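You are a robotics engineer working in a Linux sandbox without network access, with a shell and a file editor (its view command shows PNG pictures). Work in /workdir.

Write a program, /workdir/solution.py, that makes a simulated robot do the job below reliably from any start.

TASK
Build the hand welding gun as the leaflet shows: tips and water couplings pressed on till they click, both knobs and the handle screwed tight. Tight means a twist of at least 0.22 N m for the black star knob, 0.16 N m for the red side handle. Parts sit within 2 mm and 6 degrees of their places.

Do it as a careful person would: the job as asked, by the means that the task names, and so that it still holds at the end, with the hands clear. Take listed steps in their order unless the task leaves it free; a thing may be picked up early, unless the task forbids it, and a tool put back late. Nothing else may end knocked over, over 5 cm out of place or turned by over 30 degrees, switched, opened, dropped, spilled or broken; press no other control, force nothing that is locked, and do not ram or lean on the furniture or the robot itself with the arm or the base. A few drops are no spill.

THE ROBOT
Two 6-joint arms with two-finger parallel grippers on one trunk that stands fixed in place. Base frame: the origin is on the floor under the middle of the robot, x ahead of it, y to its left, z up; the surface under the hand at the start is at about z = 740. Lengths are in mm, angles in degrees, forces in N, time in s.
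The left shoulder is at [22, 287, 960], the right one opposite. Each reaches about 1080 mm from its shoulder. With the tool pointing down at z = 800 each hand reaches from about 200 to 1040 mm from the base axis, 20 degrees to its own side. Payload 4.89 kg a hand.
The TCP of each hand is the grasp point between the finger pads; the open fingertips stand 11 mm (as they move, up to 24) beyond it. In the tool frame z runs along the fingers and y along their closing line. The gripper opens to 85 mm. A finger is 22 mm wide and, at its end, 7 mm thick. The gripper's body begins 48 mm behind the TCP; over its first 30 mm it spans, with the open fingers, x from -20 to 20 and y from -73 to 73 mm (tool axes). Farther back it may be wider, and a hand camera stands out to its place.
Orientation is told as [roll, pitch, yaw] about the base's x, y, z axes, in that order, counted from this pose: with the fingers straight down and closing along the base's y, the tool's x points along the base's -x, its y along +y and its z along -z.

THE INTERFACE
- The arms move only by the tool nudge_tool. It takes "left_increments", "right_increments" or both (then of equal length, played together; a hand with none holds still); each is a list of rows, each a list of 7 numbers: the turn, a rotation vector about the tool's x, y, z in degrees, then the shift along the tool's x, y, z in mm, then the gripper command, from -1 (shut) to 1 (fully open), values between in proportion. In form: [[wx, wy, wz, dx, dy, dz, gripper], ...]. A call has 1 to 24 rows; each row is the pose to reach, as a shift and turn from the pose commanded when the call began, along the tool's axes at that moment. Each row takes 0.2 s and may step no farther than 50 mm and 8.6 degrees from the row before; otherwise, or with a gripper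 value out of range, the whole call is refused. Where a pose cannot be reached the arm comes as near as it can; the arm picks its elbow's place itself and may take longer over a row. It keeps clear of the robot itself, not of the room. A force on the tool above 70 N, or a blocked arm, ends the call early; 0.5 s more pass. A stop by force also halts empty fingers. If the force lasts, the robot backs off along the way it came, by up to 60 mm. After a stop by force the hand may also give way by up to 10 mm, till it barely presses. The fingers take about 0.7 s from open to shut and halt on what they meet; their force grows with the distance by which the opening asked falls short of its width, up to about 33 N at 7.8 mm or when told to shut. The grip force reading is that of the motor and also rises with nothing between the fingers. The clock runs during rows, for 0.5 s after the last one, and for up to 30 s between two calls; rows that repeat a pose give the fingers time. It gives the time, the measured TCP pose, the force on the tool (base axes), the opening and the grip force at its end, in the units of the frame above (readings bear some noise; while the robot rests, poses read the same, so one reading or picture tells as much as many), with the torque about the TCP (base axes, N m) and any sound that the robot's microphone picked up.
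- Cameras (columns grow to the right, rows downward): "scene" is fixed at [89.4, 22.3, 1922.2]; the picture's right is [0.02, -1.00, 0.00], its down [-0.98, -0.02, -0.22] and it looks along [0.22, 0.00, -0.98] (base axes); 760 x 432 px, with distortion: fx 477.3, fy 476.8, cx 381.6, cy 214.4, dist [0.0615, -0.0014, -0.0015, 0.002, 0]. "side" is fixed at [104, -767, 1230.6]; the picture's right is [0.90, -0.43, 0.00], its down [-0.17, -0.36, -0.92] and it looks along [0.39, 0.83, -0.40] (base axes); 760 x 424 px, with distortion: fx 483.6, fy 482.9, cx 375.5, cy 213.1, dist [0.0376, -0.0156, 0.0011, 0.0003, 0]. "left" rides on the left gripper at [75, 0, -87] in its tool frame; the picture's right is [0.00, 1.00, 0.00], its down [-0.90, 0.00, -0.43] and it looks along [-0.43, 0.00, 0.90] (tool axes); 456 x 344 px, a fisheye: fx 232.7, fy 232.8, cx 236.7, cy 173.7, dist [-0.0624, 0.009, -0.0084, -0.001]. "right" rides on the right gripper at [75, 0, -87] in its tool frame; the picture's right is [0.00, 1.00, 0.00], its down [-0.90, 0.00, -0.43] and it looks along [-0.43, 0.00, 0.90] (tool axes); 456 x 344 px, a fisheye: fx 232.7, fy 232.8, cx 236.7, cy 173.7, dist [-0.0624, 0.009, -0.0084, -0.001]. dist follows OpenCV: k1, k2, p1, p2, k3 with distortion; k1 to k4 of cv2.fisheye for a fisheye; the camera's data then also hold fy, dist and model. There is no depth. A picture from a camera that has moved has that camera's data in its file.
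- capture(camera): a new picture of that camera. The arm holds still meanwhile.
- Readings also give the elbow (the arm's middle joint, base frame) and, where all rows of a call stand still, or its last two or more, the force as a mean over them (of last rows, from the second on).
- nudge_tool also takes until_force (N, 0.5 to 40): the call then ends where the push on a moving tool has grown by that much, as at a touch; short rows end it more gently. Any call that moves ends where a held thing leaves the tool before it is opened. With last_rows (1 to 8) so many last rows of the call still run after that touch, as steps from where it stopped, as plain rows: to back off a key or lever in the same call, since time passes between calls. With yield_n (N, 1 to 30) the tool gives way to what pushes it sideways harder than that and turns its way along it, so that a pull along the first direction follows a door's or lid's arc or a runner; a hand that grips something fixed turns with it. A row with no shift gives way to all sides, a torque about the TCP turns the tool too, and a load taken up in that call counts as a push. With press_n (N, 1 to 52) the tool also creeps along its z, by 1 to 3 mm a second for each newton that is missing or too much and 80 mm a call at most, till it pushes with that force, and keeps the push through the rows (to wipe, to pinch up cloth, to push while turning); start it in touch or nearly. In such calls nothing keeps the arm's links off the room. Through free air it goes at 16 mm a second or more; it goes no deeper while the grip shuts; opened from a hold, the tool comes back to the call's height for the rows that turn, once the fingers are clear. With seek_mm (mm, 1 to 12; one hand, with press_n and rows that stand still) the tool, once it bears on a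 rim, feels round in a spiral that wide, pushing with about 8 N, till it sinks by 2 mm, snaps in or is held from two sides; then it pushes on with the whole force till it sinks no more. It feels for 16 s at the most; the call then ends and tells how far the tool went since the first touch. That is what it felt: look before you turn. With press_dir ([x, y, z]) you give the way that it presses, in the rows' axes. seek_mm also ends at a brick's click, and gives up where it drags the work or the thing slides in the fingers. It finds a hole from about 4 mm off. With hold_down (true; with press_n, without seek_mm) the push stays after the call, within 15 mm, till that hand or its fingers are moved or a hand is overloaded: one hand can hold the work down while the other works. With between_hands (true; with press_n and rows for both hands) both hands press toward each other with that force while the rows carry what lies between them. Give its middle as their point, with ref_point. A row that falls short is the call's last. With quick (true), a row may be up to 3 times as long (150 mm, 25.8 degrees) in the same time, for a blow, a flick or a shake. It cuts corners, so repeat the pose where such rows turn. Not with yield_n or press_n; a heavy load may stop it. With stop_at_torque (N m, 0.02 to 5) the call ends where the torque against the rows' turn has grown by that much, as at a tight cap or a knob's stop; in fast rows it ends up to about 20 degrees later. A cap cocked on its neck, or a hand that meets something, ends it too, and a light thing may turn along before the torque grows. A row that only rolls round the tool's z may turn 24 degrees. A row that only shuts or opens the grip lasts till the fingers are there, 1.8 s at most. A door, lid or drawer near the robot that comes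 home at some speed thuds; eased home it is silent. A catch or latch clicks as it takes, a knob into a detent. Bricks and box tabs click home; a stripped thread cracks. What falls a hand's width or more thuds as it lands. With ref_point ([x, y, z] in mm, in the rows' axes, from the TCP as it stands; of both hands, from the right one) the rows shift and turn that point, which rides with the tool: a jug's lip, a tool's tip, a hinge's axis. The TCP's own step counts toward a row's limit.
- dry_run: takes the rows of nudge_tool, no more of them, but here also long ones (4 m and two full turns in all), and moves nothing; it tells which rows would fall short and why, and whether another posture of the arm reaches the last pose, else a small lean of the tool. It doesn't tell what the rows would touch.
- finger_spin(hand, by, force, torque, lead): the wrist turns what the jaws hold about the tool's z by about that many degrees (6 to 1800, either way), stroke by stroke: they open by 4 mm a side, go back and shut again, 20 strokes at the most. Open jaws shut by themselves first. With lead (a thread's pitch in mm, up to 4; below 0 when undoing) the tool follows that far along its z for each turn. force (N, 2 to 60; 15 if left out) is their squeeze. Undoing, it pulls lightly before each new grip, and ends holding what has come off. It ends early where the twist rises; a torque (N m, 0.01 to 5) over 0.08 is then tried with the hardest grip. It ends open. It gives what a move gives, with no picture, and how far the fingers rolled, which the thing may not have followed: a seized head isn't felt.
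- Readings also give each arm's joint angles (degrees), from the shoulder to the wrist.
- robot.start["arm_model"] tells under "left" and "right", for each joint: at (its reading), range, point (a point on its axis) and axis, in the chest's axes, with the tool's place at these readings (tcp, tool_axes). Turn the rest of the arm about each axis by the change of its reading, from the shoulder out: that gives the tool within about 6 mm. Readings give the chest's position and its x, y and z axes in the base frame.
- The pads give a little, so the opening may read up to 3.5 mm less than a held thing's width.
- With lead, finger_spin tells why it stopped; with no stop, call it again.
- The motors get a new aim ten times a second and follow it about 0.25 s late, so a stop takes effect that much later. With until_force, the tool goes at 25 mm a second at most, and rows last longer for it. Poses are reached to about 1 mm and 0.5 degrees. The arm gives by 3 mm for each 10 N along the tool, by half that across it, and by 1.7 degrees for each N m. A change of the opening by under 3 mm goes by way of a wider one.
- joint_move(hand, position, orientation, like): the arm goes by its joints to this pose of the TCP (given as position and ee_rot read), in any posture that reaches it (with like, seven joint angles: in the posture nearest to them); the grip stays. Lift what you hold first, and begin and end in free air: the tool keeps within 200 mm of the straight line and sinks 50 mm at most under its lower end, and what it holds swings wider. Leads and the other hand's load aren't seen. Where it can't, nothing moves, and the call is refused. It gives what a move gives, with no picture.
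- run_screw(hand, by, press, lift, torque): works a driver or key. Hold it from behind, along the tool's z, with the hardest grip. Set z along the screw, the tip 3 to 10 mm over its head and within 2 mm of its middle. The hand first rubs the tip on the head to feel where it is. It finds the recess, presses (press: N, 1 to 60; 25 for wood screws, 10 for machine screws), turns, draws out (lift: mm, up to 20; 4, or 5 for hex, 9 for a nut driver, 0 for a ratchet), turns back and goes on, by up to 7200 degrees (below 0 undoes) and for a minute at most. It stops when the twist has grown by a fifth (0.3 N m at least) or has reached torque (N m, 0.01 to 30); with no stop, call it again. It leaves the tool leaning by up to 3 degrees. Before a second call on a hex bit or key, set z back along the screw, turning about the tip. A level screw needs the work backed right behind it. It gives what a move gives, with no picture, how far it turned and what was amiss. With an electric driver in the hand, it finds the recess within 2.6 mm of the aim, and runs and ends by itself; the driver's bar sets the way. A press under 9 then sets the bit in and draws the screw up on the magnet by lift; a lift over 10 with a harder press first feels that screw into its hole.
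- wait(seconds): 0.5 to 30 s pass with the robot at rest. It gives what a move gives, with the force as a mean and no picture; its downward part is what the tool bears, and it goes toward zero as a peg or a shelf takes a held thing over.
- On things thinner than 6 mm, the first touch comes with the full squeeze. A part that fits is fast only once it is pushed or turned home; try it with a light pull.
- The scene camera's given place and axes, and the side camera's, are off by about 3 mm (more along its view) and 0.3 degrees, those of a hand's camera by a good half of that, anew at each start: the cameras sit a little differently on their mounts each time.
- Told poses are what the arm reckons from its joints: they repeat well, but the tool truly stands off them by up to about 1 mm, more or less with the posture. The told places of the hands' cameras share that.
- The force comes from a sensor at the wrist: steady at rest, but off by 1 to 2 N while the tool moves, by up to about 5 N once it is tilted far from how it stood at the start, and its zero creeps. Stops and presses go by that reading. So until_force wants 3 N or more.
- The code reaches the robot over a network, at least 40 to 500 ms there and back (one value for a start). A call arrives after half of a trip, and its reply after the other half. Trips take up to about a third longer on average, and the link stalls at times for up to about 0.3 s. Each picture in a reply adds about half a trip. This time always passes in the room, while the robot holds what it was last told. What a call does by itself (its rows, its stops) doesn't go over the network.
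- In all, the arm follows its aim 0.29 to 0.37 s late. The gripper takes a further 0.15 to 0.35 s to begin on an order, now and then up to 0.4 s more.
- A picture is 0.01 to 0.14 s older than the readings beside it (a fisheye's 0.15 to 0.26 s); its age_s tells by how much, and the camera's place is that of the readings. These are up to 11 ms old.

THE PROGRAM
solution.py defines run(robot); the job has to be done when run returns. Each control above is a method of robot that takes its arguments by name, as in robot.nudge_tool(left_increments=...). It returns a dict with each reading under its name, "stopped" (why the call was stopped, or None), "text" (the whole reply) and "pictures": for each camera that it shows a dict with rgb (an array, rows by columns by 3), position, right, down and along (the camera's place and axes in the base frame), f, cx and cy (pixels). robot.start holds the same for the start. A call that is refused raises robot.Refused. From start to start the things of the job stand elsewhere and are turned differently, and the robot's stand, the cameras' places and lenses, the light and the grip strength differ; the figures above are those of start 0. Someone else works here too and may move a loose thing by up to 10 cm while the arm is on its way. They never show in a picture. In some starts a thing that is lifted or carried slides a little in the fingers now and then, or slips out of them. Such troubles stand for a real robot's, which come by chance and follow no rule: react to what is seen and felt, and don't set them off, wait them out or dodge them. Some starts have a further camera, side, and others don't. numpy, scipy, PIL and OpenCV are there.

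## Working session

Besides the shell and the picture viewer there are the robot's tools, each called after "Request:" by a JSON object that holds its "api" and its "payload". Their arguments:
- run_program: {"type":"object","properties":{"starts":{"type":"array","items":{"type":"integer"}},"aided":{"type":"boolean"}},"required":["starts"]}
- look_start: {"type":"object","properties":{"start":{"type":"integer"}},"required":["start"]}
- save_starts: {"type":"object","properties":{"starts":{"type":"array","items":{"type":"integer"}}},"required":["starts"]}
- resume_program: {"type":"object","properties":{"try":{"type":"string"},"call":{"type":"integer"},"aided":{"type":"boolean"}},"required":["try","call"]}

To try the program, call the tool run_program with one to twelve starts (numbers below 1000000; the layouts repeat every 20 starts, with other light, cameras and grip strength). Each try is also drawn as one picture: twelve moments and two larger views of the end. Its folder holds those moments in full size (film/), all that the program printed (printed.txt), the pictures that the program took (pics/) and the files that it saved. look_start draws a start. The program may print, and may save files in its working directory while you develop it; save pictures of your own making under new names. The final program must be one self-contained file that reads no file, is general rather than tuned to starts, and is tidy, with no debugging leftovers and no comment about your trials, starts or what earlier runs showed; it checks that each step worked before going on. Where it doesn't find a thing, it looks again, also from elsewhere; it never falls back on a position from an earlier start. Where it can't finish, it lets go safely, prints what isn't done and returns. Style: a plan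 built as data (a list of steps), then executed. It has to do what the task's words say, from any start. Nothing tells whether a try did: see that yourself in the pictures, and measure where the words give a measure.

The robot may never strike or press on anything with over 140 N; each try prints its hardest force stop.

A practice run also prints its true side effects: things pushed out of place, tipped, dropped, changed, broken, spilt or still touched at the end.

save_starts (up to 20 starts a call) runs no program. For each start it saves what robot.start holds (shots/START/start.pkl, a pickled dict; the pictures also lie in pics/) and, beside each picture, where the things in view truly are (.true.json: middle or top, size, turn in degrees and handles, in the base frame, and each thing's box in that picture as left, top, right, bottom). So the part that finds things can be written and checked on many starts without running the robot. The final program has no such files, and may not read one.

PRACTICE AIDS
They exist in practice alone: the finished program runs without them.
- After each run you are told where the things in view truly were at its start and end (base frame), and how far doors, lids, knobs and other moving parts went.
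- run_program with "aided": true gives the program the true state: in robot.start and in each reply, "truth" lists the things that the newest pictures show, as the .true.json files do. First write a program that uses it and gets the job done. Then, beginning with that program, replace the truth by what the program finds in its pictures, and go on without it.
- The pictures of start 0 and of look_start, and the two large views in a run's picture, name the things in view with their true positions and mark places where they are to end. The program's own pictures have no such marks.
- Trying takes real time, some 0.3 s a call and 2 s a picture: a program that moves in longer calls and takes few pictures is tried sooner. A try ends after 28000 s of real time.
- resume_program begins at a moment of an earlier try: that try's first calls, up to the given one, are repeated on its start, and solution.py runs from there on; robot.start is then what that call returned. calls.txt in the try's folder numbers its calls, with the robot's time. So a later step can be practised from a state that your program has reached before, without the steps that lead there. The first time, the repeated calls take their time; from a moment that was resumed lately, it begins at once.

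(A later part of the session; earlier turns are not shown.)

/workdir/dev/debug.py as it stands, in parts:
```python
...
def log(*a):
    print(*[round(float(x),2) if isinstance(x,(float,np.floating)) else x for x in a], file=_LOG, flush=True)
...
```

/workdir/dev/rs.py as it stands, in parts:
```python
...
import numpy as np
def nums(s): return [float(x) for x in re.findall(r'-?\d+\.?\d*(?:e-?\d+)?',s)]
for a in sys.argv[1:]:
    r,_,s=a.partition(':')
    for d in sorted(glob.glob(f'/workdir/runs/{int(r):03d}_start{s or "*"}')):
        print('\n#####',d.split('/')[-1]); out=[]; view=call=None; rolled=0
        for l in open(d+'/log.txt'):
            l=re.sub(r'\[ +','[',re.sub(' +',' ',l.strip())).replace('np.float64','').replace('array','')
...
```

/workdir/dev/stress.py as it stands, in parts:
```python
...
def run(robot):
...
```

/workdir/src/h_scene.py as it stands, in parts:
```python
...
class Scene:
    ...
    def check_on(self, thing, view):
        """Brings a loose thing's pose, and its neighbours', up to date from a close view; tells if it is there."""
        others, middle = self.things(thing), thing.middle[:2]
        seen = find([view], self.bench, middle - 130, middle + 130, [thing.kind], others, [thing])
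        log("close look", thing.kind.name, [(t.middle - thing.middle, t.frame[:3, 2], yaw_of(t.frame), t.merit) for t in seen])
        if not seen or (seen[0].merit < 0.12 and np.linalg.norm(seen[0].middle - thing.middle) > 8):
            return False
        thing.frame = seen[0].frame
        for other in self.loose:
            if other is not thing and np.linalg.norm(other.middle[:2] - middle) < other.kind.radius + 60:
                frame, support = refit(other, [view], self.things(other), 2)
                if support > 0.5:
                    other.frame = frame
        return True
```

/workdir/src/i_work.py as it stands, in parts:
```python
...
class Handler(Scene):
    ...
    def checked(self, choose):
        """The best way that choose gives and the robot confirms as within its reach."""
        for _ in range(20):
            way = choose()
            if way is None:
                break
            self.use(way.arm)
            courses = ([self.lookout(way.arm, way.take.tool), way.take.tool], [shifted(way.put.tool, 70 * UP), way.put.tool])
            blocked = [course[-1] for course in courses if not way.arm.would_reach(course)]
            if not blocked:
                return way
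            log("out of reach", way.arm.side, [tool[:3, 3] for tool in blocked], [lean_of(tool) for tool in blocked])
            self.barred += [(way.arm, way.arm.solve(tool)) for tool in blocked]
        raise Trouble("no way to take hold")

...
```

Request:
{"api": "run_program", "payload": {"starts": [80,81,82,84,85,86,87,88,89,90,95,96]}}

```text
start 80: the program ran to its end; ended at 1584 s after 718 calls; force stops 0; side effects: none; picture: runs/022_start80/film.png
truly, at the start (base frame, mm): flanged bush middle [261.0, 3.0, 750.0], turned -161.0 degrees; short copper arm middle [435.0, 513.0, 748.0], turned -99.0 degrees; long copper arm middle [288.0, 561.0, 760.0], turned -75.0 degrees; air cylinder middle [461.0, 681.0, 759.0], turned -79.0 degrees; clevis pin middle [482.0, 31.0, 758.0], turned -167.0 degrees; clevis pin middle [599.0, 198.0, 758.0], turned -19.0 degrees; copper shunt middle [621.0, 543.0, 747.0], turned -136.0 degrees; steel collar middle [326.0, -276.0, 746.0], turned 78.0 degrees; steel collar middle [453.0, -7.0, 746.0], turned -77.0 degrees; nylon spacer middle [275.0, 330.0, 753.0], turned 104.0 degrees; nylon spacer middle [382.0, -113.0, 753.0], turned -148.0 degrees; nylon spacer middle [324.0, -66.0, 753.0], turned 175.0 degrees; yellow side plate middle [451.0, -250.0, 758.0], turned 17.0 degrees; copper gun tip middle [285.0, 131.0, 756.0], turned -90.0 degrees; copper gun tip middle [285.0, 87.0, 756.0], turned -90.0 degrees; black star knob middle [307.0, -220.0, 751.0], turned -140.0 degrees
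truly, at the end (base frame, mm): flanged bush middle [495.0, 170.0, 786.0], turned -112.0 degrees; short copper arm middle [393.0, 131.0, 790.0], turned -90.0 degrees; long copper arm middle [490.0, 152.0, 802.0], turned -90.0 degrees; air cylinder middle [430.0, 253.0, 805.0], turned -90.0 degrees; clevis pin middle [495.0, 253.0, 804.0], turned -137.0 degrees; clevis pin middle [365.0, 253.0, 804.0], turned -19.0 degrees; copper shunt middle [466.0, 111.0, 805.0], turned -91.0 degrees; steel collar middle [495.0, 129.0, 818.0], turned 109.0 degrees; nylon spacer middle [385.0, 155.0, 811.0], turned 74.0 degrees; nylon spacer middle [385.0, 205.0, 811.0], turned -118.0 degrees; nylon spacer middle [495.0, 170.0, 811.0], turned -139.0 degrees; yellow side plate middle [440.0, 167.0, 842.0], turned -90.0 degrees; copper gun tip middle [467.0, 51.0, 790.0], turned 89.0 degrees; copper gun tip middle [414.0, 51.0, 790.0], turned 90.0 degrees; black star knob middle [495.0, 170.0, 839.0], turned -143.0 degrees; black star knob middle [385.0, 155.0, 839.0], turned -7.0 degrees
The gun is built.

start 81: the program ran to its end; ended at 2418 s after 902 calls; force stops 0; side effects: none; picture: runs/022_start81/film.png
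truly, at the start (base frame, mm): flanged bush middle [613.0, -225.0, 750.0], turned 6.0 degrees; short copper arm middle [407.0, 554.0, 748.0], turned -93.0 degrees; long copper arm middle [318.0, 504.0, 760.0], turned -88.0 degrees; air cylinder middle [523.0, 736.0, 759.0], turned 8.0 degrees; clevis pin middle [537.0, -232.0, 758.0], turned -117.0 degrees; clevis pin middle [331.0, 285.0, 758.0], turned 55.0 degrees; copper shunt middle [772.0, 648.0, 747.0], turned 110.0 degrees; steel collar middle [637.0, 192.0, 746.0], turned 36.0 degrees; steel collar middle [371.0, -203.0, 746.0], turned -149.0 degrees; nylon spacer middle [336.0, -275.0, 753.0], turned 123.0 degrees; nylon spacer middle [371.0, 233.0, 753.0], turned 64.0 degrees; nylon spacer middle [339.0, -10.0, 753.0], turned 55.0 degrees; yellow side plate middle [476.0, -88.0, 758.0], turned -73.0 degrees; copper gun tip middle [335.0, 181.0, 756.0], turned -90.0 degrees; copper gun tip middle [335.0, 137.0, 756.0], turned -90.0 degrees; black star knob middle [530.0, 103.0, 752.0], turned 122.0 degrees
truly, at the end (base frame, mm): flanged bush middle [545.0, 220.0, 786.0], turned 68.0 degrees; short copper arm middle [444.0, 180.0, 790.0], turned -90.0 degrees; long copper arm middle [540.0, 202.0, 802.0], turned -90.0 degrees; air cylinder middle [480.0, 303.0, 805.0], turned -90.0 degrees; clevis pin middle [415.0, 303.0, 804.0], turned -68.0 degrees; clevis pin middle [546.0, 303.0, 804.0], turned 55.0 degrees; copper shunt middle [516.0, 161.0, 805.0], turned -91.0 degrees; steel collar middle [488.0, 179.0, 818.0], turned 22.0 degrees; steel collar middle [545.0, 179.0, 818.0], turned -119.0 degrees; nylon spacer middle [435.0, 205.0, 811.0], turned 146.0 degrees; nylon spacer middle [435.0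, 255.0, 811.0], turned 80.0 degrees; nylon spacer middle [545.0, 220.0, 811.0], turned 55.0 degrees; yellow side plate middle [490.0, 217.0, 842.0], turned -90.0 degrees; copper gun tip middle [392.0, 62.0, 751.0], turned -75.0 degrees; copper gun tip middle [517.0, 101.0, 790.0], turned -90.0 degrees; black star knob middle [435.0, 205.0, 839.0], turned 118.0 degrees
Stopped: the tip is not between the fingers. Not done: tip on the short arm; side handle; red coupling; blue coupling

start 82: the program ran to its end; ended at 1941 s after 903 calls; force stops 0; side effects: none; picture: runs/022_start82/film.png
truly, at the start (base frame, mm): flanged bush middle [420.0, -229.0, 750.0], turned -44.0 degrees; short copper arm middle [481.0, 479.0, 748.0], turned -84.0 degrees; long copper arm middle [362.0, 518.0, 760.0], turned -91.0 degrees; air cylinder middle [546.0, 338.0, 759.0], turned -84.0 degrees; clevis pin middle [671.0, -51.0, 758.0], turned 83.0 degrees; clevis pin middle [321.0, 217.0, 758.0], turned -107.0 degrees; copper shunt middle [572.0, 479.0, 747.0], turned 86.0 degrees; steel collar middle [582.0, -171.0, 746.0], turned -95.0 degrees; steel collar middle [292.0, -1.0, 746.0], turned -80.0 degrees; nylon spacer middle [603.0, -30.0, 753.0], turned -6.0 degrees; nylon spacer middle [532.0, -25.0, 753.0], turned 72.0 degrees; nylon spacer middle [310.0, -67.0, 753.0], turned 78.0 degrees; yellow side plate middle [580.0, -288.0, 758.0], turned -51.0 degrees; copper gun tip middle [335.0, 81.0, 756.0], turned -90.0 degrees; copper gun tip middle [335.0, 37.0, 756.0], turned -90.0 degrees; black star knob middle [353.0, -239.0, 751.0], turned -84.0 degrees
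truly, at the end (base frame, mm): flanged bush middle [545.0, 120.0, 786.0], turned 5.0 degrees; short copper arm middle [444.0, 80.0, 790.0], turned -90.0 degrees; long copper arm middle [540.0, 102.0, 802.0], turned -90.0 degrees; air cylinder middle [480.0, 203.0, 805.0], turned -90.0 degrees; clevis pin middle [608.0, -252.0, 753.0], turned -38.0 degrees; clevis pin middle [415.0, 203.0, 804.0], turned 178.0 degrees; copper shunt middle [572.0, 479.0, 747.0], turned 86.0 degrees; steel collar middle [574.0, -169.0, 746.0], turned -111.0 degrees; steel collar middle [292.0, -1.0, 746.0], turned -80.0 degrees; nylon spacer middle [603.0, -30.0, 753.0], turned -6.0 degrees; nylon spacer middle [532.0, -25.0, 753.0], turned 72.0 degrees; nylon spacer middle [310.0, -67.0, 753.0], turned 78.0 degrees; yellow side plate middle [580.0, -288.0, 758.0], turned -51.0 degrees; copper gun tip middle [335.0, 81.0, 756.0], turned -90.0 degrees; copper gun tip middle [335.0, 37.0, 756.0], turned -90.0 degrees; black star knob middle [353.0, -239.0, 751.0], turned -84.0 degrees
Stopped: the clevis pin was missed by the fingers. Not done: clevis pin through the rod's eye; shunt on its two studs; collar on the long arm's stud; collar on the bus bar's stud; spacer on the pivot; spacer on the plain stud; spacer on the threaded stud; side plate on the spacers; knob on the pivot; knob on the threaded stud; tip on the long arm; tip on the short arm; side handle; red coupling; blue coupling

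start 84: the program ran to its end; ended at 1991 s after 737 calls; force stops 0; side effects: none; picture: runs/022_start84/film.png
truly, at the start (base frame, mm): flanged bush middle [565.0, 60.0, 750.0], turned 36.0 degrees; short copper arm middle [360.0, 482.0, 748.0], turned -88.0 degrees; long copper arm middle [288.0, 410.0, 760.0], turned -84.0 degrees; air cylinder middle [596.0, 580.0, 759.0], turned 13.0 degrees; clevis pin middle [343.0, -35.0, 758.0], turned -173.0 degrees; clevis pin middle [297.0, 13.0, 758.0], turned -78.0 degrees; copper shunt middle [472.0, 436.0, 747.0], turned -126.0 degrees; steel collar middle [621.0, -87.0, 746.0], turned 144.0 degrees; steel collar middle [323.0, -163.0, 746.0], turned 101.0 degrees; nylon spacer middle [356.0, -119.0, 753.0], turned 24.0 degrees; nylon spacer middle [542.0, 8.0, 753.0], turned -110.0 degrees; nylon spacer middle [620.0, 33.0, 753.0], turned -68.0 degrees; yellow side plate middle [553.0, -240.0, 758.0], turned 84.0 degrees; copper gun tip middle [285.0, 131.0, 756.0], turned -90.0 degrees; copper gun tip middle [285.0, 87.0, 756.0], turned -90.0 degrees; black star knob middle [277.0, -269.0, 751.0], turned -133.0 degrees
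truly, at the end (base frame, mm): flanged bush middle [495.0, 170.0, 786.0], turned 29.0 degrees; short copper arm middle [394.0, 130.0, 790.0], turned -90.0 degrees; long copper arm middle [490.0, 152.0, 802.0], turned -90.0 degrees; air cylinder middle [430.0, 253.0, 805.0], turned -90.0 degrees; clevis pin middle [365.0, 253.0, 804.0], turned -127.0 degrees; clevis pin middle [495.0, 253.0, 804.0], turned -33.0 degrees; copper shunt middle [467.0, 111.0, 805.0], turned -90.0 degrees; steel collar middle [495.0, 129.0, 818.0], turned 160.0 degrees; steel collar middle [438.0, 129.0, 818.0], turned 131.0 degrees; nylon spacer middle [385.0, 205.0, 811.0], turned 54.0 degrees; nylon spacer middle [385.0, 155.0, 811.0], turned -110.0 degrees; nylon spacer middle [495.0, 170.0, 811.0], turned -53.0 degrees; yellow side plate middle [440.0, 167.0, 842.0], turned -90.0 degrees; copper gun tip middle [415.0, 51.0, 790.0], turned -90.0 degrees; copper gun tip middle [467.0, 51.0, 790.0], turned -90.0 degrees; black star knob middle [495.0, 170.0, 839.0], turned -147.0 degrees
The gun is built.

start 85: the program ran to its end; ended at 1678 s after 704 calls; force stops 0; side effects: none; picture: runs/022_start85/film.png
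truly, at the start (base frame, mm): flanged bush middle [587.0, -405.0, 750.0], turned 42.0 degrees; short copper arm middle [524.0, 424.0, 748.0], turned -68.0 degrees; long copper arm middle [383.0, 353.0, 760.0], turned -85.0 degrees; air cylinder middle [630.0, 366.0, 759.0], turned 171.0 degrees; clevis pin middle [459.0, -104.0, 758.0], turned 8.0 degrees; clevis pin middle [504.0, -89.0, 758.0], turned -166.0 degrees; copper shunt middle [771.0, 508.0, 747.0], turned -47.0 degrees; steel collar middle [483.0, -425.0, 746.0], turned -53.0 degrees; steel collar middle [382.0, -85.0, 746.0], turned 56.0 degrees; nylon spacer middle [424.0, -368.0, 753.0], turned 51.0 degrees; nylon spacer middle [740.0, -230.0, 753.0], turned 127.0 degrees; nylon spacer middle [665.0, -4.0, 753.0], turned 13.0 degrees; yellow side plate middle [535.0, -297.0, 758.0], turned -86.0 degrees; copper gun tip middle [385.0, 32.0, 756.0], turned -90.0 degrees; copper gun tip middle [385.0, -12.0, 756.0], turned -90.0 degrees; black star knob middle [392.0, -173.0, 751.0], turned 38.0 degrees
truly, at the end (base frame, mm): flanged bush middle [595.0, 70.0, 786.0], turned 86.0 degrees; short copper arm middle [493.0, 31.0, 790.0], turned -90.0 degrees; long copper arm middle [590.0, 53.0, 802.0], turned -90.0 degrees; air cylinder middle [529.0, 153.0, 805.0], turned -90.0 degrees; clevis pin middle [465.0, 153.0, 804.0], turned 34.0 degrees; clevis pin middle [594.0, 153.0, 804.0], turned -13.0 degrees; copper shunt middle [566.0, 11.0, 805.0], turned -90.0 degrees; steel collar middle [538.0, 29.0, 818.0], turned -8.0 degrees; steel collar middle [595.0, 30.0, 818.0], turned 86.0 degrees; nylon spacer middle [595.0, 70.0, 811.0], turned 94.0 degrees; nylon spacer middle [485.0, 106.0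, 811.0], turned 156.0 degrees; nylon spacer middle [485.0, 55.0, 811.0], turned 28.0 degrees; yellow side plate middle [540.0, 67.0, 842.0], turned -90.0 degrees; copper gun tip middle [513.0, -49.0, 790.0], turned -90.0 degrees; copper gun tip middle [567.0, -48.0, 790.0], turned -90.0 degrees; black star knob middle [595.0, 70.0, 839.0], turned -26.0 degrees
The gun is built.

start 86: the program ran to its end; ended at 1816 s after 698 calls; force stops 0; side effects: none; picture: runs/022_start86/film.png
truly, at the start (base frame, mm): flanged bush middle [289.0, -259.0, 750.0], turned 6.0 degrees; short copper arm middle [388.0, 451.0, 748.0], turned -91.0 degrees; long copper arm middle [297.0, 477.0, 760.0], turned -86.0 degrees; air cylinder middle [478.0, 474.0, 759.0], turned 151.0 degrees; clevis pin middle [360.0, -217.0, 758.0], turned 143.0 degrees; clevis pin middle [582.0, -88.0, 758.0], turned 52.0 degrees; copper shunt middle [653.0, 448.0, 747.0], turned -167.0 degrees; steel collar middle [442.0, -72.0, 746.0], turned -15.0 degrees; steel collar middle [313.0, 232.0, 746.0], turned 122.0 degrees; nylon spacer middle [641.0, -132.0, 753.0], turned -163.0 degrees; nylon spacer middle [493.0, -77.0, 753.0], turned 31.0 degrees; nylon spacer middle [310.0, -199.0, 753.0], turned 11.0 degrees; yellow side plate middle [475.0, -273.0, 758.0], turned -90.0 degrees; copper gun tip middle [285.0, 32.0, 756.0], turned -90.0 degrees; copper gun tip middle [285.0, -12.0, 756.0], turned -90.0 degrees; black star knob middle [443.0, -401.0, 751.0], turned -38.0 degrees
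truly, at the end (base frame, mm): flanged bush middle [495.0, 70.0, 786.0], turned -89.0 degrees; short copper arm middle [394.0, 30.0, 790.0], turned -90.0 degrees; long copper arm middle [490.0, 52.0, 802.0], turned -90.0 degrees; air cylinder middle [430.0, 153.0, 805.0], turned -90.0 degrees; clevis pin middle [365.0, 153.0, 804.0], turned -81.0 degrees; clevis pin middle [495.0, 154.0, 804.0], turned 67.0 degrees; copper shunt middle [467.0, 11.0, 805.0], turned -90.0 degrees; steel collar middle [495.0, 29.0, 818.0], turned 122.0 degrees; nylon spacer middle [495.0, 70.0, 811.0], turned -147.0 degrees; nylon spacer middle [385.0, 55.0, 811.0], turned -3.0 degrees; nylon spacer middle [385.0, 105.0, 811.0], turned 40.0 degrees; yellow side plate middle [440.0, 67.0, 842.0], turned -90.0 degrees; copper gun tip middle [414.0, -49.0, 790.0], turned 90.0 degrees; copper gun tip middle [467.0, -49.0, 790.0], turned -90.0 degrees; black star knob middle [385.0, 55.0, 839.0], turned 179.0 degrees; black star knob middle [495.0, 70.0, 839.0], turned -26.0 degrees
Stopped: the hand did not get to its place. Not done: side handle; red coupling; blue coupling

start 87: the program ran to its end; ended at 1824 s after 666 calls; force stops 0; side effects: none; picture: runs/022_start87/film.png
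truly, at the start (base frame, mm): flanged bush middle [335.0, -81.0, 750.0], turned -65.0 degrees; short copper arm middle [418.0, 564.0, 748.0], turned -91.0 degrees; long copper arm middle [333.0, 464.0, 760.0], turned -91.0 degrees; air cylinder middle [472.0, 541.0, 759.0], turned -180.0 degrees; clevis pin middle [622.0, 128.0, 758.0], turned -15.0 degrees; clevis pin middle [686.0, 188.0, 758.0], turned 121.0 degrees; copper shunt middle [618.0, 473.0, 747.0], turned -134.0 degrees; steel collar middle [307.0, 263.0, 746.0], turned 43.0 degrees; steel collar middle [386.0, -272.0, 746.0], turned 127.0 degrees; nylon spacer middle [359.0, -27.0, 753.0], turned 58.0 degrees; nylon spacer middle [643.0, 87.0, 753.0], turned -42.0 degrees; nylon spacer middle [353.0, 78.0, 753.0], turned 37.0 degrees; yellow side plate middle [710.0, -153.0, 758.0], turned 124.0 degrees; copper gun tip middle [335.0, 181.0, 756.0], turned -90.0 degrees; copper gun tip middle [335.0, 137.0, 756.0], turned -90.0 degrees; black star knob middle [457.0, -178.0, 751.0], turned -25.0 degrees
truly, at the end (base frame, mm): flanged bush middle [545.0, 220.0, 786.0], turned -5.0 degrees; short copper arm middle [444.0, 180.0, 790.0], turned -90.0 degrees; long copper arm middle [540.0, 201.0, 802.0], turned -90.0 degrees; air cylinder middle [480.0, 302.0, 805.0], turned -90.0 degrees; clevis pin middle [545.0, 302.0, 804.0], turned -126.0 degrees; clevis pin middle [415.0, 303.0, 804.0], turned 47.0 degrees; copper shunt middle [517.0, 160.0, 805.0], turned -90.0 degrees; steel collar middle [545.0, 178.0, 818.0], turned 13.0 degrees; steel collar middle [488.0, 179.0, 818.0], turned 172.0 degrees; nylon spacer middle [435.0, 205.0, 811.0], turned 88.0 degrees; nylon spacer middle [435.0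, 255.0, 811.0], turned -27.0 degrees; nylon spacer middle [545.0, 220.0, 811.0], turned 68.0 degrees; yellow side plate middle [490.0, 217.0, 842.0], turned -90.0 degrees; copper gun tip middle [464.0, 101.0, 790.0], turned -90.0 degrees; copper gun tip middle [517.0, 100.0, 790.0], turned -90.0 degrees; black star knob middle [435.0, 205.0, 839.0], turned -61.0 degrees
The gun is built.

start 88: the program ran to its end; ended at 1639 s after 639 calls; force stops 0; side effects: none; picture: runs/022_start88/film.png
truly, at the start (base frame, mm): flanged bush middle [399.0, 70.0, 750.0], turned 111.0 degrees; short copper arm middle [420.0, 574.0, 748.0], turned -76.0 degrees; long copper arm middle [335.0, 513.0, 760.0], turned -92.0 degrees; air cylinder middle [548.0, 532.0, 759.0], turned -178.0 degrees; clevis pin middle [608.0, 186.0, 758.0], turned 81.0 degrees; clevis pin middle [321.0, 54.0, 758.0], turned -155.0 degrees; copper shunt middle [654.0, 626.0, 747.0], turned -173.0 degrees; steel collar middle [376.0, 347.0, 746.0], turned 177.0 degrees; steel collar middle [375.0, -206.0, 746.0], turned 2.0 degrees; nylon spacer middle [273.0, 26.0, 753.0], turned 179.0 degrees; nylon spacer middle [480.0, 77.0, 753.0], turned -75.0 degrees; nylon spacer middle [380.0, -123.0, 753.0], turned -103.0 degrees; yellow side plate middle [527.0, -124.0, 758.0], turned 97.0 degrees; copper gun tip middle [335.0, 181.0, 756.0], turned -90.0 degrees; copper gun tip middle [335.0, 137.0, 756.0], turned -90.0 degrees; black star knob middle [388.0, -65.0, 751.0], turned -98.0 degrees
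truly, at the end (base frame, mm): flanged bush middle [545.0, 220.0, 786.0], turned 109.0 degrees; short copper arm middle [444.0, 181.0, 790.0], turned -90.0 degrees; long copper arm middle [540.0, 202.0, 802.0], turned -90.0 degrees; air cylinder middle [480.0, 303.0, 805.0], turned -90.0 degrees; clevis pin middle [545.0, 303.0, 804.0], turned -178.0 degrees; clevis pin middle [415.0, 303.0, 804.0], turned 160.0 degrees; copper shunt middle [517.0, 161.0, 805.0], turned -90.0 degrees; steel collar middle [545.0, 179.0, 818.0], turned 132.0 degrees; steel collar middle [488.0, 179.0, 818.0], turned -34.0 degrees; nylon spacer middle [545.0, 220.0, 811.0], turned -152.0 degrees; nylon spacer middle [435.0, 205.0, 811.0], turned -60.0 degrees; nylon spacer middle [435.0, 255.0, 811.0], turned -58.0 degrees; yellow side plate middle [490.0, 217.0, 842.0], turned -90.0 degrees; copper gun tip middle [464.0, 101.0, 790.0], turned -90.0 degrees; copper gun tip middle [517.0, 101.0, 790.0], turned -90.0 degrees; black star knob middle [545.0, 220.0, 839.0], turned -147.0 degrees
The gun is built.

start 89: the program ran to its end; ended at 1147 s after 598 calls; force stops 0; side effects: hg bush on the floor; picture: runs/022_start89/film.png
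truly, at the start (base frame, mm): flanged bush middle [436.0, -208.0, 750.0], turned -112.0 degrees; short copper arm middle [583.0, 521.0, 748.0], turned -90.0 degrees; long copper arm middle [478.0, 513.0, 760.0], turned -105.0 degrees; air cylinder middle [648.0, 644.0, 759.0], turned 1.0 degrees; clevis pin middle [794.0, 140.0, 758.0], turned 89.0 degrees; clevis pin middle [778.0, -157.0, 758.0], turned -170.0 degrees; copper shunt middle [843.0, 569.0, 747.0], turned -69.0 degrees; steel collar middle [541.0, -9.0, 746.0], turned 63.0 degrees; steel collar middle [484.0, 22.0, 746.0], turned 173.0 degrees; nylon spacer middle [644.0, 20.0, 753.0], turned -133.0 degrees; nylon spacer middle [501.0, 275.0, 753.0], turned 105.0 degrees; nylon spacer middle [523.0, 199.0, 753.0], turned -161.0 degrees; yellow side plate middle [678.0, -249.0, 758.0], turned 89.0 degrees; copper gun tip middle [485.0, 132.0, 756.0], turned -90.0 degrees; copper gun tip middle [484.0, 88.0, 756.0], turned -90.0 degrees; black star knob middle [488.0, -35.0, 751.0], turned -41.0 degrees
truly, at the end (base frame, mm): flanged bush middle [353.0, -131.0, 12.0], turned 174.0 degrees; short copper arm middle [583.0, 521.0, 748.0], turned -90.0 degrees; long copper arm middle [478.0, 513.0, 760.0], turned -105.0 degrees; air cylinder middle [648.0, 644.0, 759.0], turned 1.0 degrees; clevis pin middle [794.0, 140.0, 758.0], turned 89.0 degrees; clevis pin middle [778.0, -157.0, 758.0], turned -170.0 degrees; copper shunt middle [843.0, 569.0, 747.0], turned -69.0 degrees; steel collar middle [541.0, -9.0, 746.0], turned 63.0 degrees; steel collar middle [484.0, 22.0, 746.0], turned 173.0 degrees; nylon spacer middle [644.0, 20.0, 753.0], turned -133.0 degrees; nylon spacer middle [501.0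, 275.0, 753.0], turned 105.0 degrees; nylon spacer middle [523.0, 199.0, 753.0], turned -161.0 degrees; yellow side plate middle [678.0, -249.0, 758.0], turned 89.0 degrees; copper gun tip middle [485.0, 132.0, 756.0], turned -90.0 degrees; copper gun tip middle [484.0, 88.0, 756.0], turned -90.0 degrees; black star knob middle [488.0, -35.0, 751.0], turned -41.0 degrees
Stopped: the flanged bush is nowhere to be seen. Not done: bush on the pivot; long arm on the bush; short arm on its two studs; air cylinder between post and long arm; clevis pin through the rear lug; clevis pin through the rod's eye; shunt on its two studs; collar on the long arm's stud; collar on the bus bar's stud; spacer on the pivot; spacer on the plain stud; spacer on the threaded stud; side plate on the spacers; knob on the pivot; knob on the threaded stud; tip on the long arm; tip on the short arm; side handle; red coupling; blue coupling

start 90: the program ran to its end; ended at 1375 s after 581 calls; force stops 0; side effects: none; picture: runs/022_start90/film.png
truly, at the start (base frame, mm): flanged bush middle [311.0, 77.0, 750.0], turned -36.0 degrees; short copper arm middle [413.0, 535.0, 748.0], turned -81.0 degrees; long copper arm middle [318.0, 570.0, 760.0], turned -91.0 degrees; air cylinder middle [616.0, 416.0, 759.0], turned 32.0 degrees; clevis pin middle [304.0, -34.0, 758.0], turned 54.0 degrees; clevis pin middle [657.0, -62.0, 758.0], turned 146.0 degrees; copper shunt middle [775.0, 551.0, 747.0], turned -97.0 degrees; steel collar middle [449.0, 59.0, 746.0], turned 176.0 degrees; steel collar middle [300.0, -117.0, 746.0], turned -97.0 degrees; nylon spacer middle [350.0, -229.0, 753.0], turned 97.0 degrees; nylon spacer middle [656.0, 193.0, 753.0],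 turned -171.0 degrees; nylon spacer middle [373.0, 46.0, 753.0], turned 66.0 degrees; yellow side plate middle [468.0, -89.0, 758.0], turned -35.0 degrees; copper gun tip middle [335.0, 181.0, 756.0], turned -90.0 degrees; copper gun tip middle [335.0, 137.0, 756.0], turned -90.0 degrees; black star knob middle [588.0, -183.0, 751.0], turned 105.0 degrees
truly, at the end (base frame, mm): flanged bush middle [545.0, 220.0, 786.0], turned 6.0 degrees; short copper arm middle [444.0, 180.0, 790.0], turned -90.0 degrees; long copper arm middle [540.0, 202.0, 802.0], turned -90.0 degrees; air cylinder middle [480.0, 303.0, 805.0], turned -90.0 degrees; clevis pin middle [545.0, 303.0, 804.0], turned 100.0 degrees; clevis pin middle [415.0, 303.0, 804.0], turned 175.0 degrees; copper shunt middle [517.0, 161.0, 805.0], turned -90.0 degrees; steel collar middle [545.0, 179.0, 818.0], turned -66.0 degrees; nylon spacer middle [545.0, 220.0, 811.0], turned 128.0 degrees; nylon spacer middle [435.0, 205.0, 811.0], turned -172.0 degrees; nylon spacer middle [435.0, 255.0, 811.0], turned 96.0 degrees; yellow side plate middle [490.0, 217.0, 842.0], turned -90.0 degrees; copper gun tip middle [465.0, 101.0, 790.0], turned -90.0 degrees; copper gun tip middle [517.0, 101.0, 790.0], turned -90.0 degrees; black star knob middle [435.0, 205.0, 839.0], turned 110.0 degrees; black star knob middle [545.0, 220.0, 839.0], turned -23.0 degrees
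The gun is built.

start 95: the program ran to its end; ended at 2077 s after 995 calls; force stops 0; side effects: none; picture: runs/022_start95/film.png
truly, at the start (base frame, mm): flanged bush middle [655.0, -263.0, 750.0], turned -16.0 degrees; short copper arm middle [667.0, 617.0, 748.0], turned -114.0 degrees; long copper arm middle [567.0, 595.0, 760.0], turned -93.0 degrees; air cylinder middle [785.0, 661.0, 759.0], turned 153.0 degrees; clevis pin middle [605.0, -292.0, 758.0], turned -26.0 degrees; clevis pin middle [589.0, 204.0, 758.0], turned 77.0 degrees; copper shunt middle [918.0, 516.0, 747.0], turned 119.0 degrees; steel collar middle [609.0, -6.0, 746.0], turned -31.0 degrees; steel collar middle [546.0, 280.0, 746.0], turned 125.0 degrees; nylon spacer middle [810.0, 82.0, 753.0], turned -107.0 degrees; nylon spacer middle [857.0, -87.0, 753.0], turned 16.0 degrees; nylon spacer middle [628.0, -214.0, 753.0], turned -18.0 degrees; yellow side plate middle [754.0, -207.0, 758.0], turned -9.0 degrees; copper gun tip middle [535.0, 181.0, 756.0], turned -90.0 degrees; copper gun tip middle [535.0, 137.0, 756.0], turned -90.0 degrees; black star knob middle [783.0, -60.0, 751.0], turned -178.0 degrees
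truly, at the end (base frame, mm): flanged bush middle [745.0, 220.0, 786.0], turned 29.0 degrees; short copper arm middle [644.0, 180.0, 790.0], turned -90.0 degrees; long copper arm middle [740.0, 202.0, 802.0], turned -90.0 degrees; air cylinder middle [680.0, 303.0, 805.0], turned -90.0 degrees; clevis pin middle [746.0, 303.0, 804.0], turned 18.0 degrees; clevis pin middle [615.0, 303.0, 804.0], turned 78.0 degrees; copper shunt middle [717.0, 161.0, 805.0], turned -90.0 degrees; steel collar middle [745.0, 179.0, 818.0], turned -16.0 degrees; steel collar middle [688.0, 179.0, 818.0], turned 135.0 degrees; nylon spacer middle [635.0, 255.0, 811.0], turned -122.0 degrees; nylon spacer middle [635.0, 205.0, 811.0], turned 45.0 degrees; nylon spacer middle [745.0, 220.0, 811.0], turned 12.0 degrees; yellow side plate middle [690.0, 217.0, 842.0], turned -90.0 degrees; copper gun tip middle [663.0, 101.0, 790.0], turned -90.0 degrees; copper gun tip middle [717.0, 101.0, 790.0], turned -90.0 degrees; black star knob middle [745.0, 220.0, 839.0], turned 156.0 degrees
Stopped: the side handle is nowhere to be seen. Not done: side handle; red coupling; blue coupling

start 96: the program ran to its end; ended at 1693 s after 690 calls; force stops 0; side effects: none; picture: runs/022_start96/film.png
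truly, at the start (base frame, mm): flanged bush middle [489.0, -270.0, 750.0], turned 28.0 degrees; short copper arm middle [448.0, 611.0, 748.0], turned -118.0 degrees; long copper arm middle [312.0, 566.0, 760.0], turned -89.0 degrees; air cylinder middle [287.0, 350.0, 759.0], turned -180.0 degrees; clevis pin middle [694.0, -47.0, 758.0], turned 165.0 degrees; clevis pin middle [522.0, 67.0, 758.0], turned -40.0 degrees; copper shunt middle [636.0, 512.0, 747.0], turned -87.0 degrees; steel collar middle [259.0, -84.0, 746.0], turned -59.0 degrees; steel collar middle [224.0, 146.0, 746.0], turned -79.0 degrees; nylon spacer middle [324.0, 232.0, 753.0], turned -39.0 degrees; nylon spacer middle [573.0, 160.0, 753.0], turned 145.0 degrees; nylon spacer middle [565.0, 60.0, 753.0], turned -151.0 degrees; yellow side plate middle [482.0, -176.0, 758.0], turned 89.0 degrees; copper gun tip middle [285.0, 181.0, 756.0], turned -90.0 degrees; copper gun tip middle [285.0, 137.0, 756.0], turned -90.0 degrees; black star knob middle [468.0, 84.0, 751.0], turned -85.0 degrees
truly, at the end (base frame, mm): flanged bush middle [495.0, 220.0, 786.0], turned 63.0 degrees; short copper arm middle [393.0, 181.0, 790.0], turned -90.0 degrees; long copper arm middle [490.0, 202.0, 802.0], turned -90.0 degrees; air cylinder middle [430.0, 303.0, 805.0], turned -90.0 degrees; clevis pin middle [495.0, 303.0, 804.0], turned 148.0 degrees; clevis pin middle [365.0, 303.0, 804.0], turned 21.0 degrees; copper shunt middle [467.0, 161.0, 805.0], turned -90.0 degrees; steel collar middle [495.0, 179.0, 818.0], turned -14.0 degrees; steel collar middle [438.0, 179.0, 818.0], turned -63.0 degrees; nylon spacer middle [385.0, 255.0, 811.0], turned 6.0 degrees; nylon spacer middle [385.0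, 205.0, 811.0], turned 145.0 degrees; nylon spacer middle [495.0, 220.0, 811.0], turned -165.0 degrees; yellow side plate middle [440.0, 217.0, 842.0], turned -90.0 degrees; copper gun tip middle [315.0, 187.0, 748.0], turned 157.0 degrees; copper gun tip middle [465.0, 101.0, 790.0], turned -90.0 degrees; black star knob middle [495.0, 220.0, 839.0], turned 36.0 degrees
Stopped: the tip cannot be gripped where it lies. Not done: tip on the short arm; side handle; red coupling; blue coupling
```

```bash
cd /workdir/dev; ls ../runs | tail -12 | tr '\n' ' '; cat > rr.py <<'E'
"""rr.py run[:start] : only the recoveries"""
import sys,re,glob
def nums(s): return [float(x) for x in re.findall(r'-?\d+\.?\d*(?:e-?\d+)?',s.replace('float32','').replace('float64',''))]
for a in sys.argv[1:]:
    r,_,s=a.partition(':')
    for d in sorted(glob.glob(f'/workdir/runs/{int(r):03d}_start{s or "*"}')):
        print('\n#####',d.split('/')[-1]); out=[]; view=None; hot=False
        for l in list(open(d+'/log.txt'))+['== end']:
            l=re.sub(' +',' ',l.strip())
            if l.startswith('view'): view=l[5:]
            elif l.startswith('=='):
                if hot: print(' '.join(out)[:int(__import__('os').environ.get('W',700))])
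                out=[f'[{l[3:13]}]']; hot=False
            elif l.startswith('DROP'): out.append('DROP')
            elif l.startswith('TROUBLE'):
                hot=True
                if 'purpose' not in l: out.append(f'!v{view}:'+re.sub(r'TROUBLE |the |clevis |star |flanged |side ','',l)[:42]+';')
            elif l.startswith('refound'): n=nums(l); out.append(f'F v{view}({n[0]:.0f},{n[1]:.0f},z{n[5]:.1f},m{n[6]:.2f})')
            elif l.startswith('close look'):
                n=nums(l.split('[',1)[1]); out.append(f'c({(n[0]**2+n[1]**2)**.5:.0f},z{n[5]:.1f},m{n[-1]:.2f})' if n else 'c()')
            elif l.startswith('way'): n=nums(l); out.append(f"w{'R' if ' right ' in l else 'L'}{n[0]:.0f}/{n[4]:.0f}")
            elif l.startswith(('detour','drag','uncov','pushed')): hot=True; out.append(l[:22]+';')
            elif l.startswith('held'): out.append('H')
            elif l.startswith('out of reach') and out[-1]!='OOR': out.append('OOR')
E
W=620 python3 rr.py 22
```

```text
022_start80 022_start81 022_start82 022_start84 022_start85 022_start86 022_start87 022_start88 022_start89 022_start90 022_start95 022_start96 
##### 022_start80
[collar on ] wL0/0 c(0,z1.0,m0.45) H DROP F v75(472,-9,z1.0,m0.31) wL1/0 c(0,z1.0,m0.33) H
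[tip on the] wL3/0 c(0,z0.0,m0.18) H DROP F v116(316,70,z0.0,m0.27) wL4/0 c(0,z0.0,m0.27) H
[side handl] wL0/0 c(0,z1.0,m0.31) H DROP F v132(394,576,z-0.1,m0.19) detour inf True; OOR !v132:no way to take hold; detour inf False; wL1/3 c(1,z-0.1,m0.24) H c(19,z-0.1,m0.09) detour inf True; OOR !v137:no way to take hold; detour inf False; wL0/3 c(20,z-0.1,m0.13) wL5/12 c(8,z-0.1,m0.23) H c(3,z-0.1,m0.18) detour inf True; OOR !v143:no way to take hold; detour inf False; wL0/3 c(0,z-0.1,m0.22) H c(9,z-0.1,m0.14) detour inf True; OOR !v148:no way to take hold; detour inf False; wL0/3 c(0,z-0.1,m0.15) H c(1,z-0.1,m0.16) detour inf True; OOR !v153:no way to take hold; detour inf False; wL0/3 c(0,z-0.1,m0.16) H c

##### 022_start81
[bush on th] wL2/0 c(2,z1.0,m0.31) H DROP F v35(617,-236,z1.0,m0.25) wL2/0 c(0,z1.0,m0.21) H
[long arm o] uncovering star knob; wL3/0 c(1,z1.0,m0.15) H c(1,z1.0,m0.30) OOR wL4/15 c(0,z1.0,m0.33) H
[spacer on ] wR0/0 c(1,z1.0,m0.36) H !v88:stopped in row 8 (right hand): held thing ; F v91(324,-271,z0.0,m0.21) wR0/0 c(1,z1.0,m0.42) H
[spacer on ] detour 13.96 False; wR14/45 c(1,z0.0,m0.28) H
[knob on th] wR0/0 c(2,z1.0,m0.28) H DROP F v118(726,139,z-1.0,m0.17) wR0/0 c(1,z1.0,m0.29) H
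[knob on th] detour inf False; dragging [ -0. -30. 0.; wR1/0 c(0,z-1.0,m0.20) c(1,z-1.0,m0.24) detour inf False; dragging [ 15. -25.98 ; wR1/0 c(0,z-1.0,m0.23) c(0,z-1.0,m0.22) detour inf False; dragging [ -0. -30. 0.; wR1/0 c(0,z-1.0,m0.24) c(1,z-1.0,m0.21) detour inf False; dragging [ -0. -30. 0.; wR1/0 c(0,z-1.0,m0.23) c(0,z-1.0,m0.22) detour inf False; wR22/60 c(1,z-1.0,m0.26) H DROP F v141(681,142,z-1.0,m0.19) detour inf False; OOR !v141:no way to take hold; detour inf False; dragging [ 0. 30. 0.]; wL1/0 c(2,z-1.0,m0.21) c(1,z-1.0,m0.22) detour inf False; dragging [15. 25.98 0.; wL1/0 c(0,z-1.0,m0.21) c(1,z-
[tip on the] wL3/0 c(0,z0.0,m0.16) H DROP F v182(355,240,z0.0,m0.15) detour inf False; dragging [-25.98 15. 0; wL1/0 c(15,z1.0,m0.10) !v183:tip is not where it was; F v186(356,241,z0.0,m0.17) detour inf False; dragging [-30. 0. 0.]; wL3/0 c(15,z1.0,m0.11) !v187:tip is not where it was; F v190(362,235,z0.0,m0.16) wL3/0 c(5,z1.0,m0.10) !v191:no way to take hold; detour inf True; wL11/45 c(62,z0.0,m0.08) !v192:tip is not where it was; F v195(357,241,z0.0,m0.15) detour inf False; dragging [-25.98 15. 0; wL5/0 c(14,z1.0,m0.14) wL0/0 c(3,z1.0,m0.15) c(1,z1.0,m0.11) detour inf True; wL11/45 c(113,z0.0,m0.12) wL3/0 c(115

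##### 022_start82
[long arm o] wL1/0 c(0,z1.0,m0.35) H DROP F v40(354,522,z1.0,m0.33) wL0/0 c(0,z1.0,m0.37) H
[air cylind] detour inf False; dragging [27.5 47.63 0; wL1/0 c(1,z1.0,m0.23) c(0,z1.0,m0.21) wL1/0 c(0,z1.0,m0.25) H
[clevis pin] wL0/0 c(1,z1.0,m0.23) H DROP F v88(589,483,z1.0,m0.07) wR0/0 c(2,z1.0,m0.17) H
[clevis pin] wL1/0 c(2,z1.0,m0.09) !v95:pin was missed by fingers; F v122(269,-271,z1.0,m0.06) OOR wR4/15 c(94,z1.0,m0.11) !v123:pin is not where it was; F v150(269,-106,z1.0,m0.07) wR0/0 c(112,z0.0,m0.12) !v151:pin is not where it was; F v178(588,487,z1.0,m0.07) wL1/0 c() !v179:pin is not where it was; F v206(589,486,z1.0,m0.07) wL1/0 c(3,z1.0,m0.09) !v208:pin was missed by fingers; F v235(590,484,z1.0,m0.08) wL1/0 c(2,z1.0,m0.10) !v237:pin was missed by fingers; F v264(590,482,z1.0,m0.08) wL1/0 c() !v265:pin is not where it was; F v292(589,482,z1.0,m0.07) wL1/0 c() !v293:pin is not where it was; F v320(589,486,

##### 022_start84
[bush on th] wL2/0 c(1,z1.0,m0.44) H !v32:stopped in row 8 (left hand): held thing l; F v35(538,55,z1.0,m0.14) wL2/0 c(4,z1.0,m0.12) !v37:bush was missed by fingers; F v40(539,54,z1.0,m0.15) wL3/0 c(3,z1.0,m0.11) H
[long arm o] wL9/30 c(0,z1.0,m0.45) H DROP F v50(288,403,z1.0,m0.29) wL6/15 c(2,z1.0,m0.43) H !v53:long arm has left fingers; F v55(288,402,z1.0,m0.30) wL6/15 c(2,z1.0,m0.44) H
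[short arm ] uncovering star knob; wL1/0 c(1,z1.0,m0.30) H DROP F v66(327,27,z-1.0,m0.21) wL1/0 c(1,z1.0,m0.41) H
[knob on th] detour inf False; wR23/60 c(2,z-1.0,m0.27) H DROP F v132(256,28,z0.6,m0.20) wL9/50 c(2,z0.6,m0.24) !v133:fingers met something beknob; wL10/50 c(0,z0.6,m0.27) !v134:fingers met something beknob; detour 11.7 False; wL12/50 c(0,z0.6,m0.26) !v135:fingers met something beknob; detour 13.7 False; wL14/50 c(0,z0.6,m0.25) !v136:fingers met something beknob; detour 15.7 False; wL16/50 c(0,z0.6,m0.23) H
[tip on the] detour inf True; wL11/45 c() !v149:tip is not where it was; F v174(284,132,z0.0,m0.29) wR3/0 c(1,z0.0,m0.17) H

##### 022_start85
[clevis pin] wL0/0 c(1,z1.0,m0.25) H DROP F v66(520,-105,z0.0,m0.18) detour inf True; wL12/15 c(1,z0.0,m0.19) H !v69:pin has turned in fingers; c(1,z0.0,m0.20) detour 24.53 False; wR25/30 c(2,z0.0,m0.10) H
[shunt on i] wL2/0 c(1,z1.0,m0.32) H !v79:stopped in row 9 (left hand): held thing l; F v82(742,455,z1.0,m0.33) wL1/0 c(0,z1.0,m0.53) H !v85:stopped in row 12 (left hand): held thing ; F v88(655,357,z1.0,m0.31) wL1/0 c(0,z1.0,m0.33) H
[knob on th] wR0/0 c(1,z1.0,m0.36) H DROP F v129(401,-292,z0.0,m0.17) wR0/0 c(0,z1.0,m0.32) H
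[knob on th] detour inf True; OOR !v134:no way to take hold; detour inf True; wR14/15 c(0,z0.0,m0.21) H DROP F v140(463,-296,z1.0,m0.32) wR0/0 c(0,z1.0,m0.30) H
[side handl] wR0/0 c(1,z1.0,m0.23) H DROP F v161(659,60,z-0.1,m0.23) detour inf True; wR15/33 c(1,z-0.1,m0.19) H c(1,z1.0,m0.37) wR0/0 c(0,z1.0,m0.36) H

##### 022_start86
[bush on th] wR3/0 c(0,z1.0,m0.35) H DROP F v35(269,-253,z-0.4,m0.18) detour 41.27 True; OOR !v35:no way to take hold; detour inf False; OOR wR2/9 c(1,z-0.4,m0.19) H !v38:bush has left fingers; F v41(261,-265,z-0.4,m0.23) detour 27.83 True; OOR wR12/51 c(0,z-0.4,m0.29) H c(2,z1.0,m0.30) wR2/0 c(0,z1.0,m0.34) H
[collar on ] wL5/15 c(2,z1.0,m0.25) !v88:steel collar is not between fingers; wL5/15 c(93,z1.0,m0.18) wL1/0 c(0,z1.0,m0.35) H
[knob on th] wL0/0 c(2,z1.0,m0.28) H DROP F v120(270,-114,z1.0,m0.24) wL0/0 c(1,z1.0,m0.30) H
[knob on th] wR1/0 c(1,z1.0,m0.33) H DROP F v131(433,-350,z0.6,m0.18) wR8/50 c(0,z0.6,m0.24) H
[tip on the] wR3/0 c(1,z0.0,m0.18) H DROP F v169(274,327,z0.0,m0.27) wR9/0 !v169:hand did not get to its place; wR10/0 c(1,z0.0,m0.18) H
[side handl] wR0/0 c(1,z1.0,m0.32) H !v177:hand did not get to its place; !v177:hand did not get to its place; !v177:hand did not get to its place; !v177:hand did not get to its place; !v177:hand did not get to its place; !v177:hand did not get to its place; !v177:hand did not get to its place; !v177:hand did not get to its place; !v177:hand did not get to its place; !v177:hand did not get to its place;

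##### 022_start87
[bush on th] wL2/0 c(1,z1.0,m0.32) H DROP F v35(360,-85,z1.0,m0.27) wL2/0 c(0,z1.0,m0.28) H
[short arm ] uncovering star knob; wL0/0 c(1,z1.0,m0.30) H c(1,z1.0,m0.30) wL1/0 c(0,z1.0,m0.44) H
[clevis pin] wL0/0 c(1,z1.0,m0.12) H DROP F v67(652,143,z-1.0,m0.20) wL0/0 c(1,z1.0,m0.20) H
[clevis pin] detour inf True; wR17/45 c(1,z-1.0,m0.21) H c(1,z0.0,m0.15) detour 21.52 False; OOR wL24/30 c(1,z0.0,m0.11) H
[knob on th] wL0/0 c(1,z1.0,m0.30) H DROP F v128(454,-196,z1.0,m0.26) wL0/0 c(0,z1.0,m0.33) H
[side handl] wL0/0 c(0,z1.0,m0.26) H DROP F v149(624,385,z-0.1,m0.21) detour inf False; wL1/3 c(0,z-0.1,m0.30) H c(1,z-0.1,m0.32) detour inf True; wL15/33 c(1,z-0.1,m0.34) H c(0,z1.0,m0.22) wL0/0 c(0,z1.0,m0.25) H
[blue coupl] detour 19.6 False; wL20/30 c(2,z0.0,m0.16) OOR H

##### 022_start88
[bush on th] wL2/0 c(1,z1.0,m0.35) H DROP F v35(371,65,z1.0,m0.29) wL2/0 c(0,z1.0,m0.32) H
[long arm o] wL0/0 c(96,z1.0,m0.16) wL0/0 c(0,z1.0,m0.37) H DROP F v46(309,616,z1.0,m0.33) wL0/0 c(0,z1.0,m0.36) H
[clevis pin] wL0/0 c(1,z1.0,m0.22) H DROP F v67(631,287,z-1.0,m0.20) wL0/0 c(2,z1.0,m0.24) H
[clevis pin] detour inf True; wL18/45 c(1,z-1.0,m0.23) H c(2,z0.0,m0.26) detour 22.89 False; wL23/30 c(1,z0.0,m0.11) H
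[collar on ] wL0/0 c(2,z1.0,m0.26) H DROP F v93(359,-192,z0.0,m0.15) wL0/0 c(0,z1.0,m0.32) H
[collar on ] detour 28.39 True; wL8/15 c(0,z0.0,m0.14) H DROP F v104(335,-162,z1.0,m0.35) wL0/0 c(0,z1.0,m0.29) H
[knob on th] wL1/0 c(0,z1.0,m0.18) H DROP F v140(341,105,z1.0,m0.28) wL1/0 c(0,z1.0,m0.34) H

##### 022_start89
[bush on th] wL2/0 c(2,z1.0,m0.20) H DROP !v65:bush is nowhere to be seen; !v89:bush is nowhere to be seen; !v113:bush is nowhere to be seen; !v137:bush is nowhere to be seen; !v161:bush is nowhere to be seen; !v185:bush is nowhere to be seen; !v209:bush is nowhere to be seen; !v233:bush is nowhere to be seen; !v257:bush is nowhere to be seen;

##### 022_start90
[bush on th] wL2/0 c(2,z1.0,m0.37) H DROP F v35(288,94,z1.0,m0.30) wL2/0 c(0,z1.0,m0.33) H
[long arm o] wL0/0 c(0,z1.0,m0.36) H DROP F v46(325,566,z1.0,m0.32) wL0/0 c(0,z1.0,m0.35) H
[side handl] wL0/0 c(0,z1.0,m0.24) H DROP F v132(611,283,z1.0,m0.27) wL0/0 c(0,z1.0,m0.33) H
[blue coupl] wR3/0 c(0,z1.0,m0.26) H DROP F v148(604,112,z0.0,m0.21) detour 19.05 False; OOR wR19/60 c(0,z0.0,m0.26) H

##### 022_start95
[short arm ] wL0/0 c(0,z1.0,m0.45) H !v48:stopped in row 11 (left hand): held thing ; F v51(673,508,z1.0,m0.32) wL0/0 c(0,z1.0,m0.43) H
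[air cylind] wL2/0 c(1,z1.0,m0.27) H DROP F v62(776,643,z1.0,m0.26) wL2/0 c(1,z1.0,m0.26) H
[side handl] wL4/0 c(0,z1.0,m0.28) H DROP !v162:handle is nowhere to be seen; !v186:handle is nowhere to be seen; !v210:handle is nowhere to be seen; !v234:handle is nowhere to be seen; !v258:handle is nowhere to be seen; !v282:handle is nowhere to be seen; !v306:handle is nowhere to be seen; !v330:handle is nowhere to be seen; !v354:handle is nowhere to be seen;

##### 022_start96
[bush on th] wL2/0 c(2,z1.0,m0.36) H DROP F v34(498,-274,z1.0,m0.25) wL2/0 c(0,z1.0,m0.21) H
[long arm o] uncovering star knob; wL0/0 c(1,z1.0,m0.26) H DROP F v45(401,54,z-1.0,m0.15) wL1/0 c(0,z1.0,m0.38) H
[air cylind] OOR wR9/0 !v55:hand did not get to its place; OOR wR10/15 c(2,z1.0,m0.21) H
[clevis pin] wR5/15 c(1,z1.0,m0.29) H DROP F v71(573,-69,z0.0,m0.14) detour 20.78 False; wR21/60 c(1,z0.0,m0.17) H
[knob on th] wL0/0 c(2,z1.0,m0.30) H DROP F v117(372,-122,z0.0,m0.17) detour inf False; dragging [-69.28 -40. ; wR2/0 c(2,z-1.0,m0.13) c(1,z-1.0,m0.19) detour inf False; wR0/0 c(0,z1.0,m0.20) H c(0,z1.0,m0.25) detour inf False; wR22/60 c(0,z-1.0,m0.22) H c(6,z0.0,m0.15) detour inf True; wR14/45 c(1,z0.0,m0.17) H c(3,z1.0,m0.17) wR0/0 c(1,z1.0,m0.29) H
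[knob on th] detour inf True; wR14/30 c(0,z0.0,m0.15) H c(1,z1.0,m0.25) wR0/0 c(1,z1.0,m0.30) H
[tip on the] wR3/0 c(1,z0.0,m0.16) H DROP F v161(308,190,z0.0,m0.19) detour inf False; !v161:tip cannot be gripped where it lies; F v164(308,191,z0.0,m0.21) detour inf False; !v164:tip cannot be gripped where it lies; F v167(314,187,z0.0,m0.25) detour inf False; !v167:tip cannot be gripped where it lies; F v170(314,187,z0.0,m0.25) detour inf False; !v170:tip cannot be gripped where it lies; F v173(309,192,z0.0,m0.21) detour inf False; !v173:tip cannot be gripped where it lies; F v176(314,187,z0.0,m0.24) detour inf False; !v176:tip cannot be gripped where it lies; F v179(314,187,z0.0,m0.24) detour inf False; !v179
```

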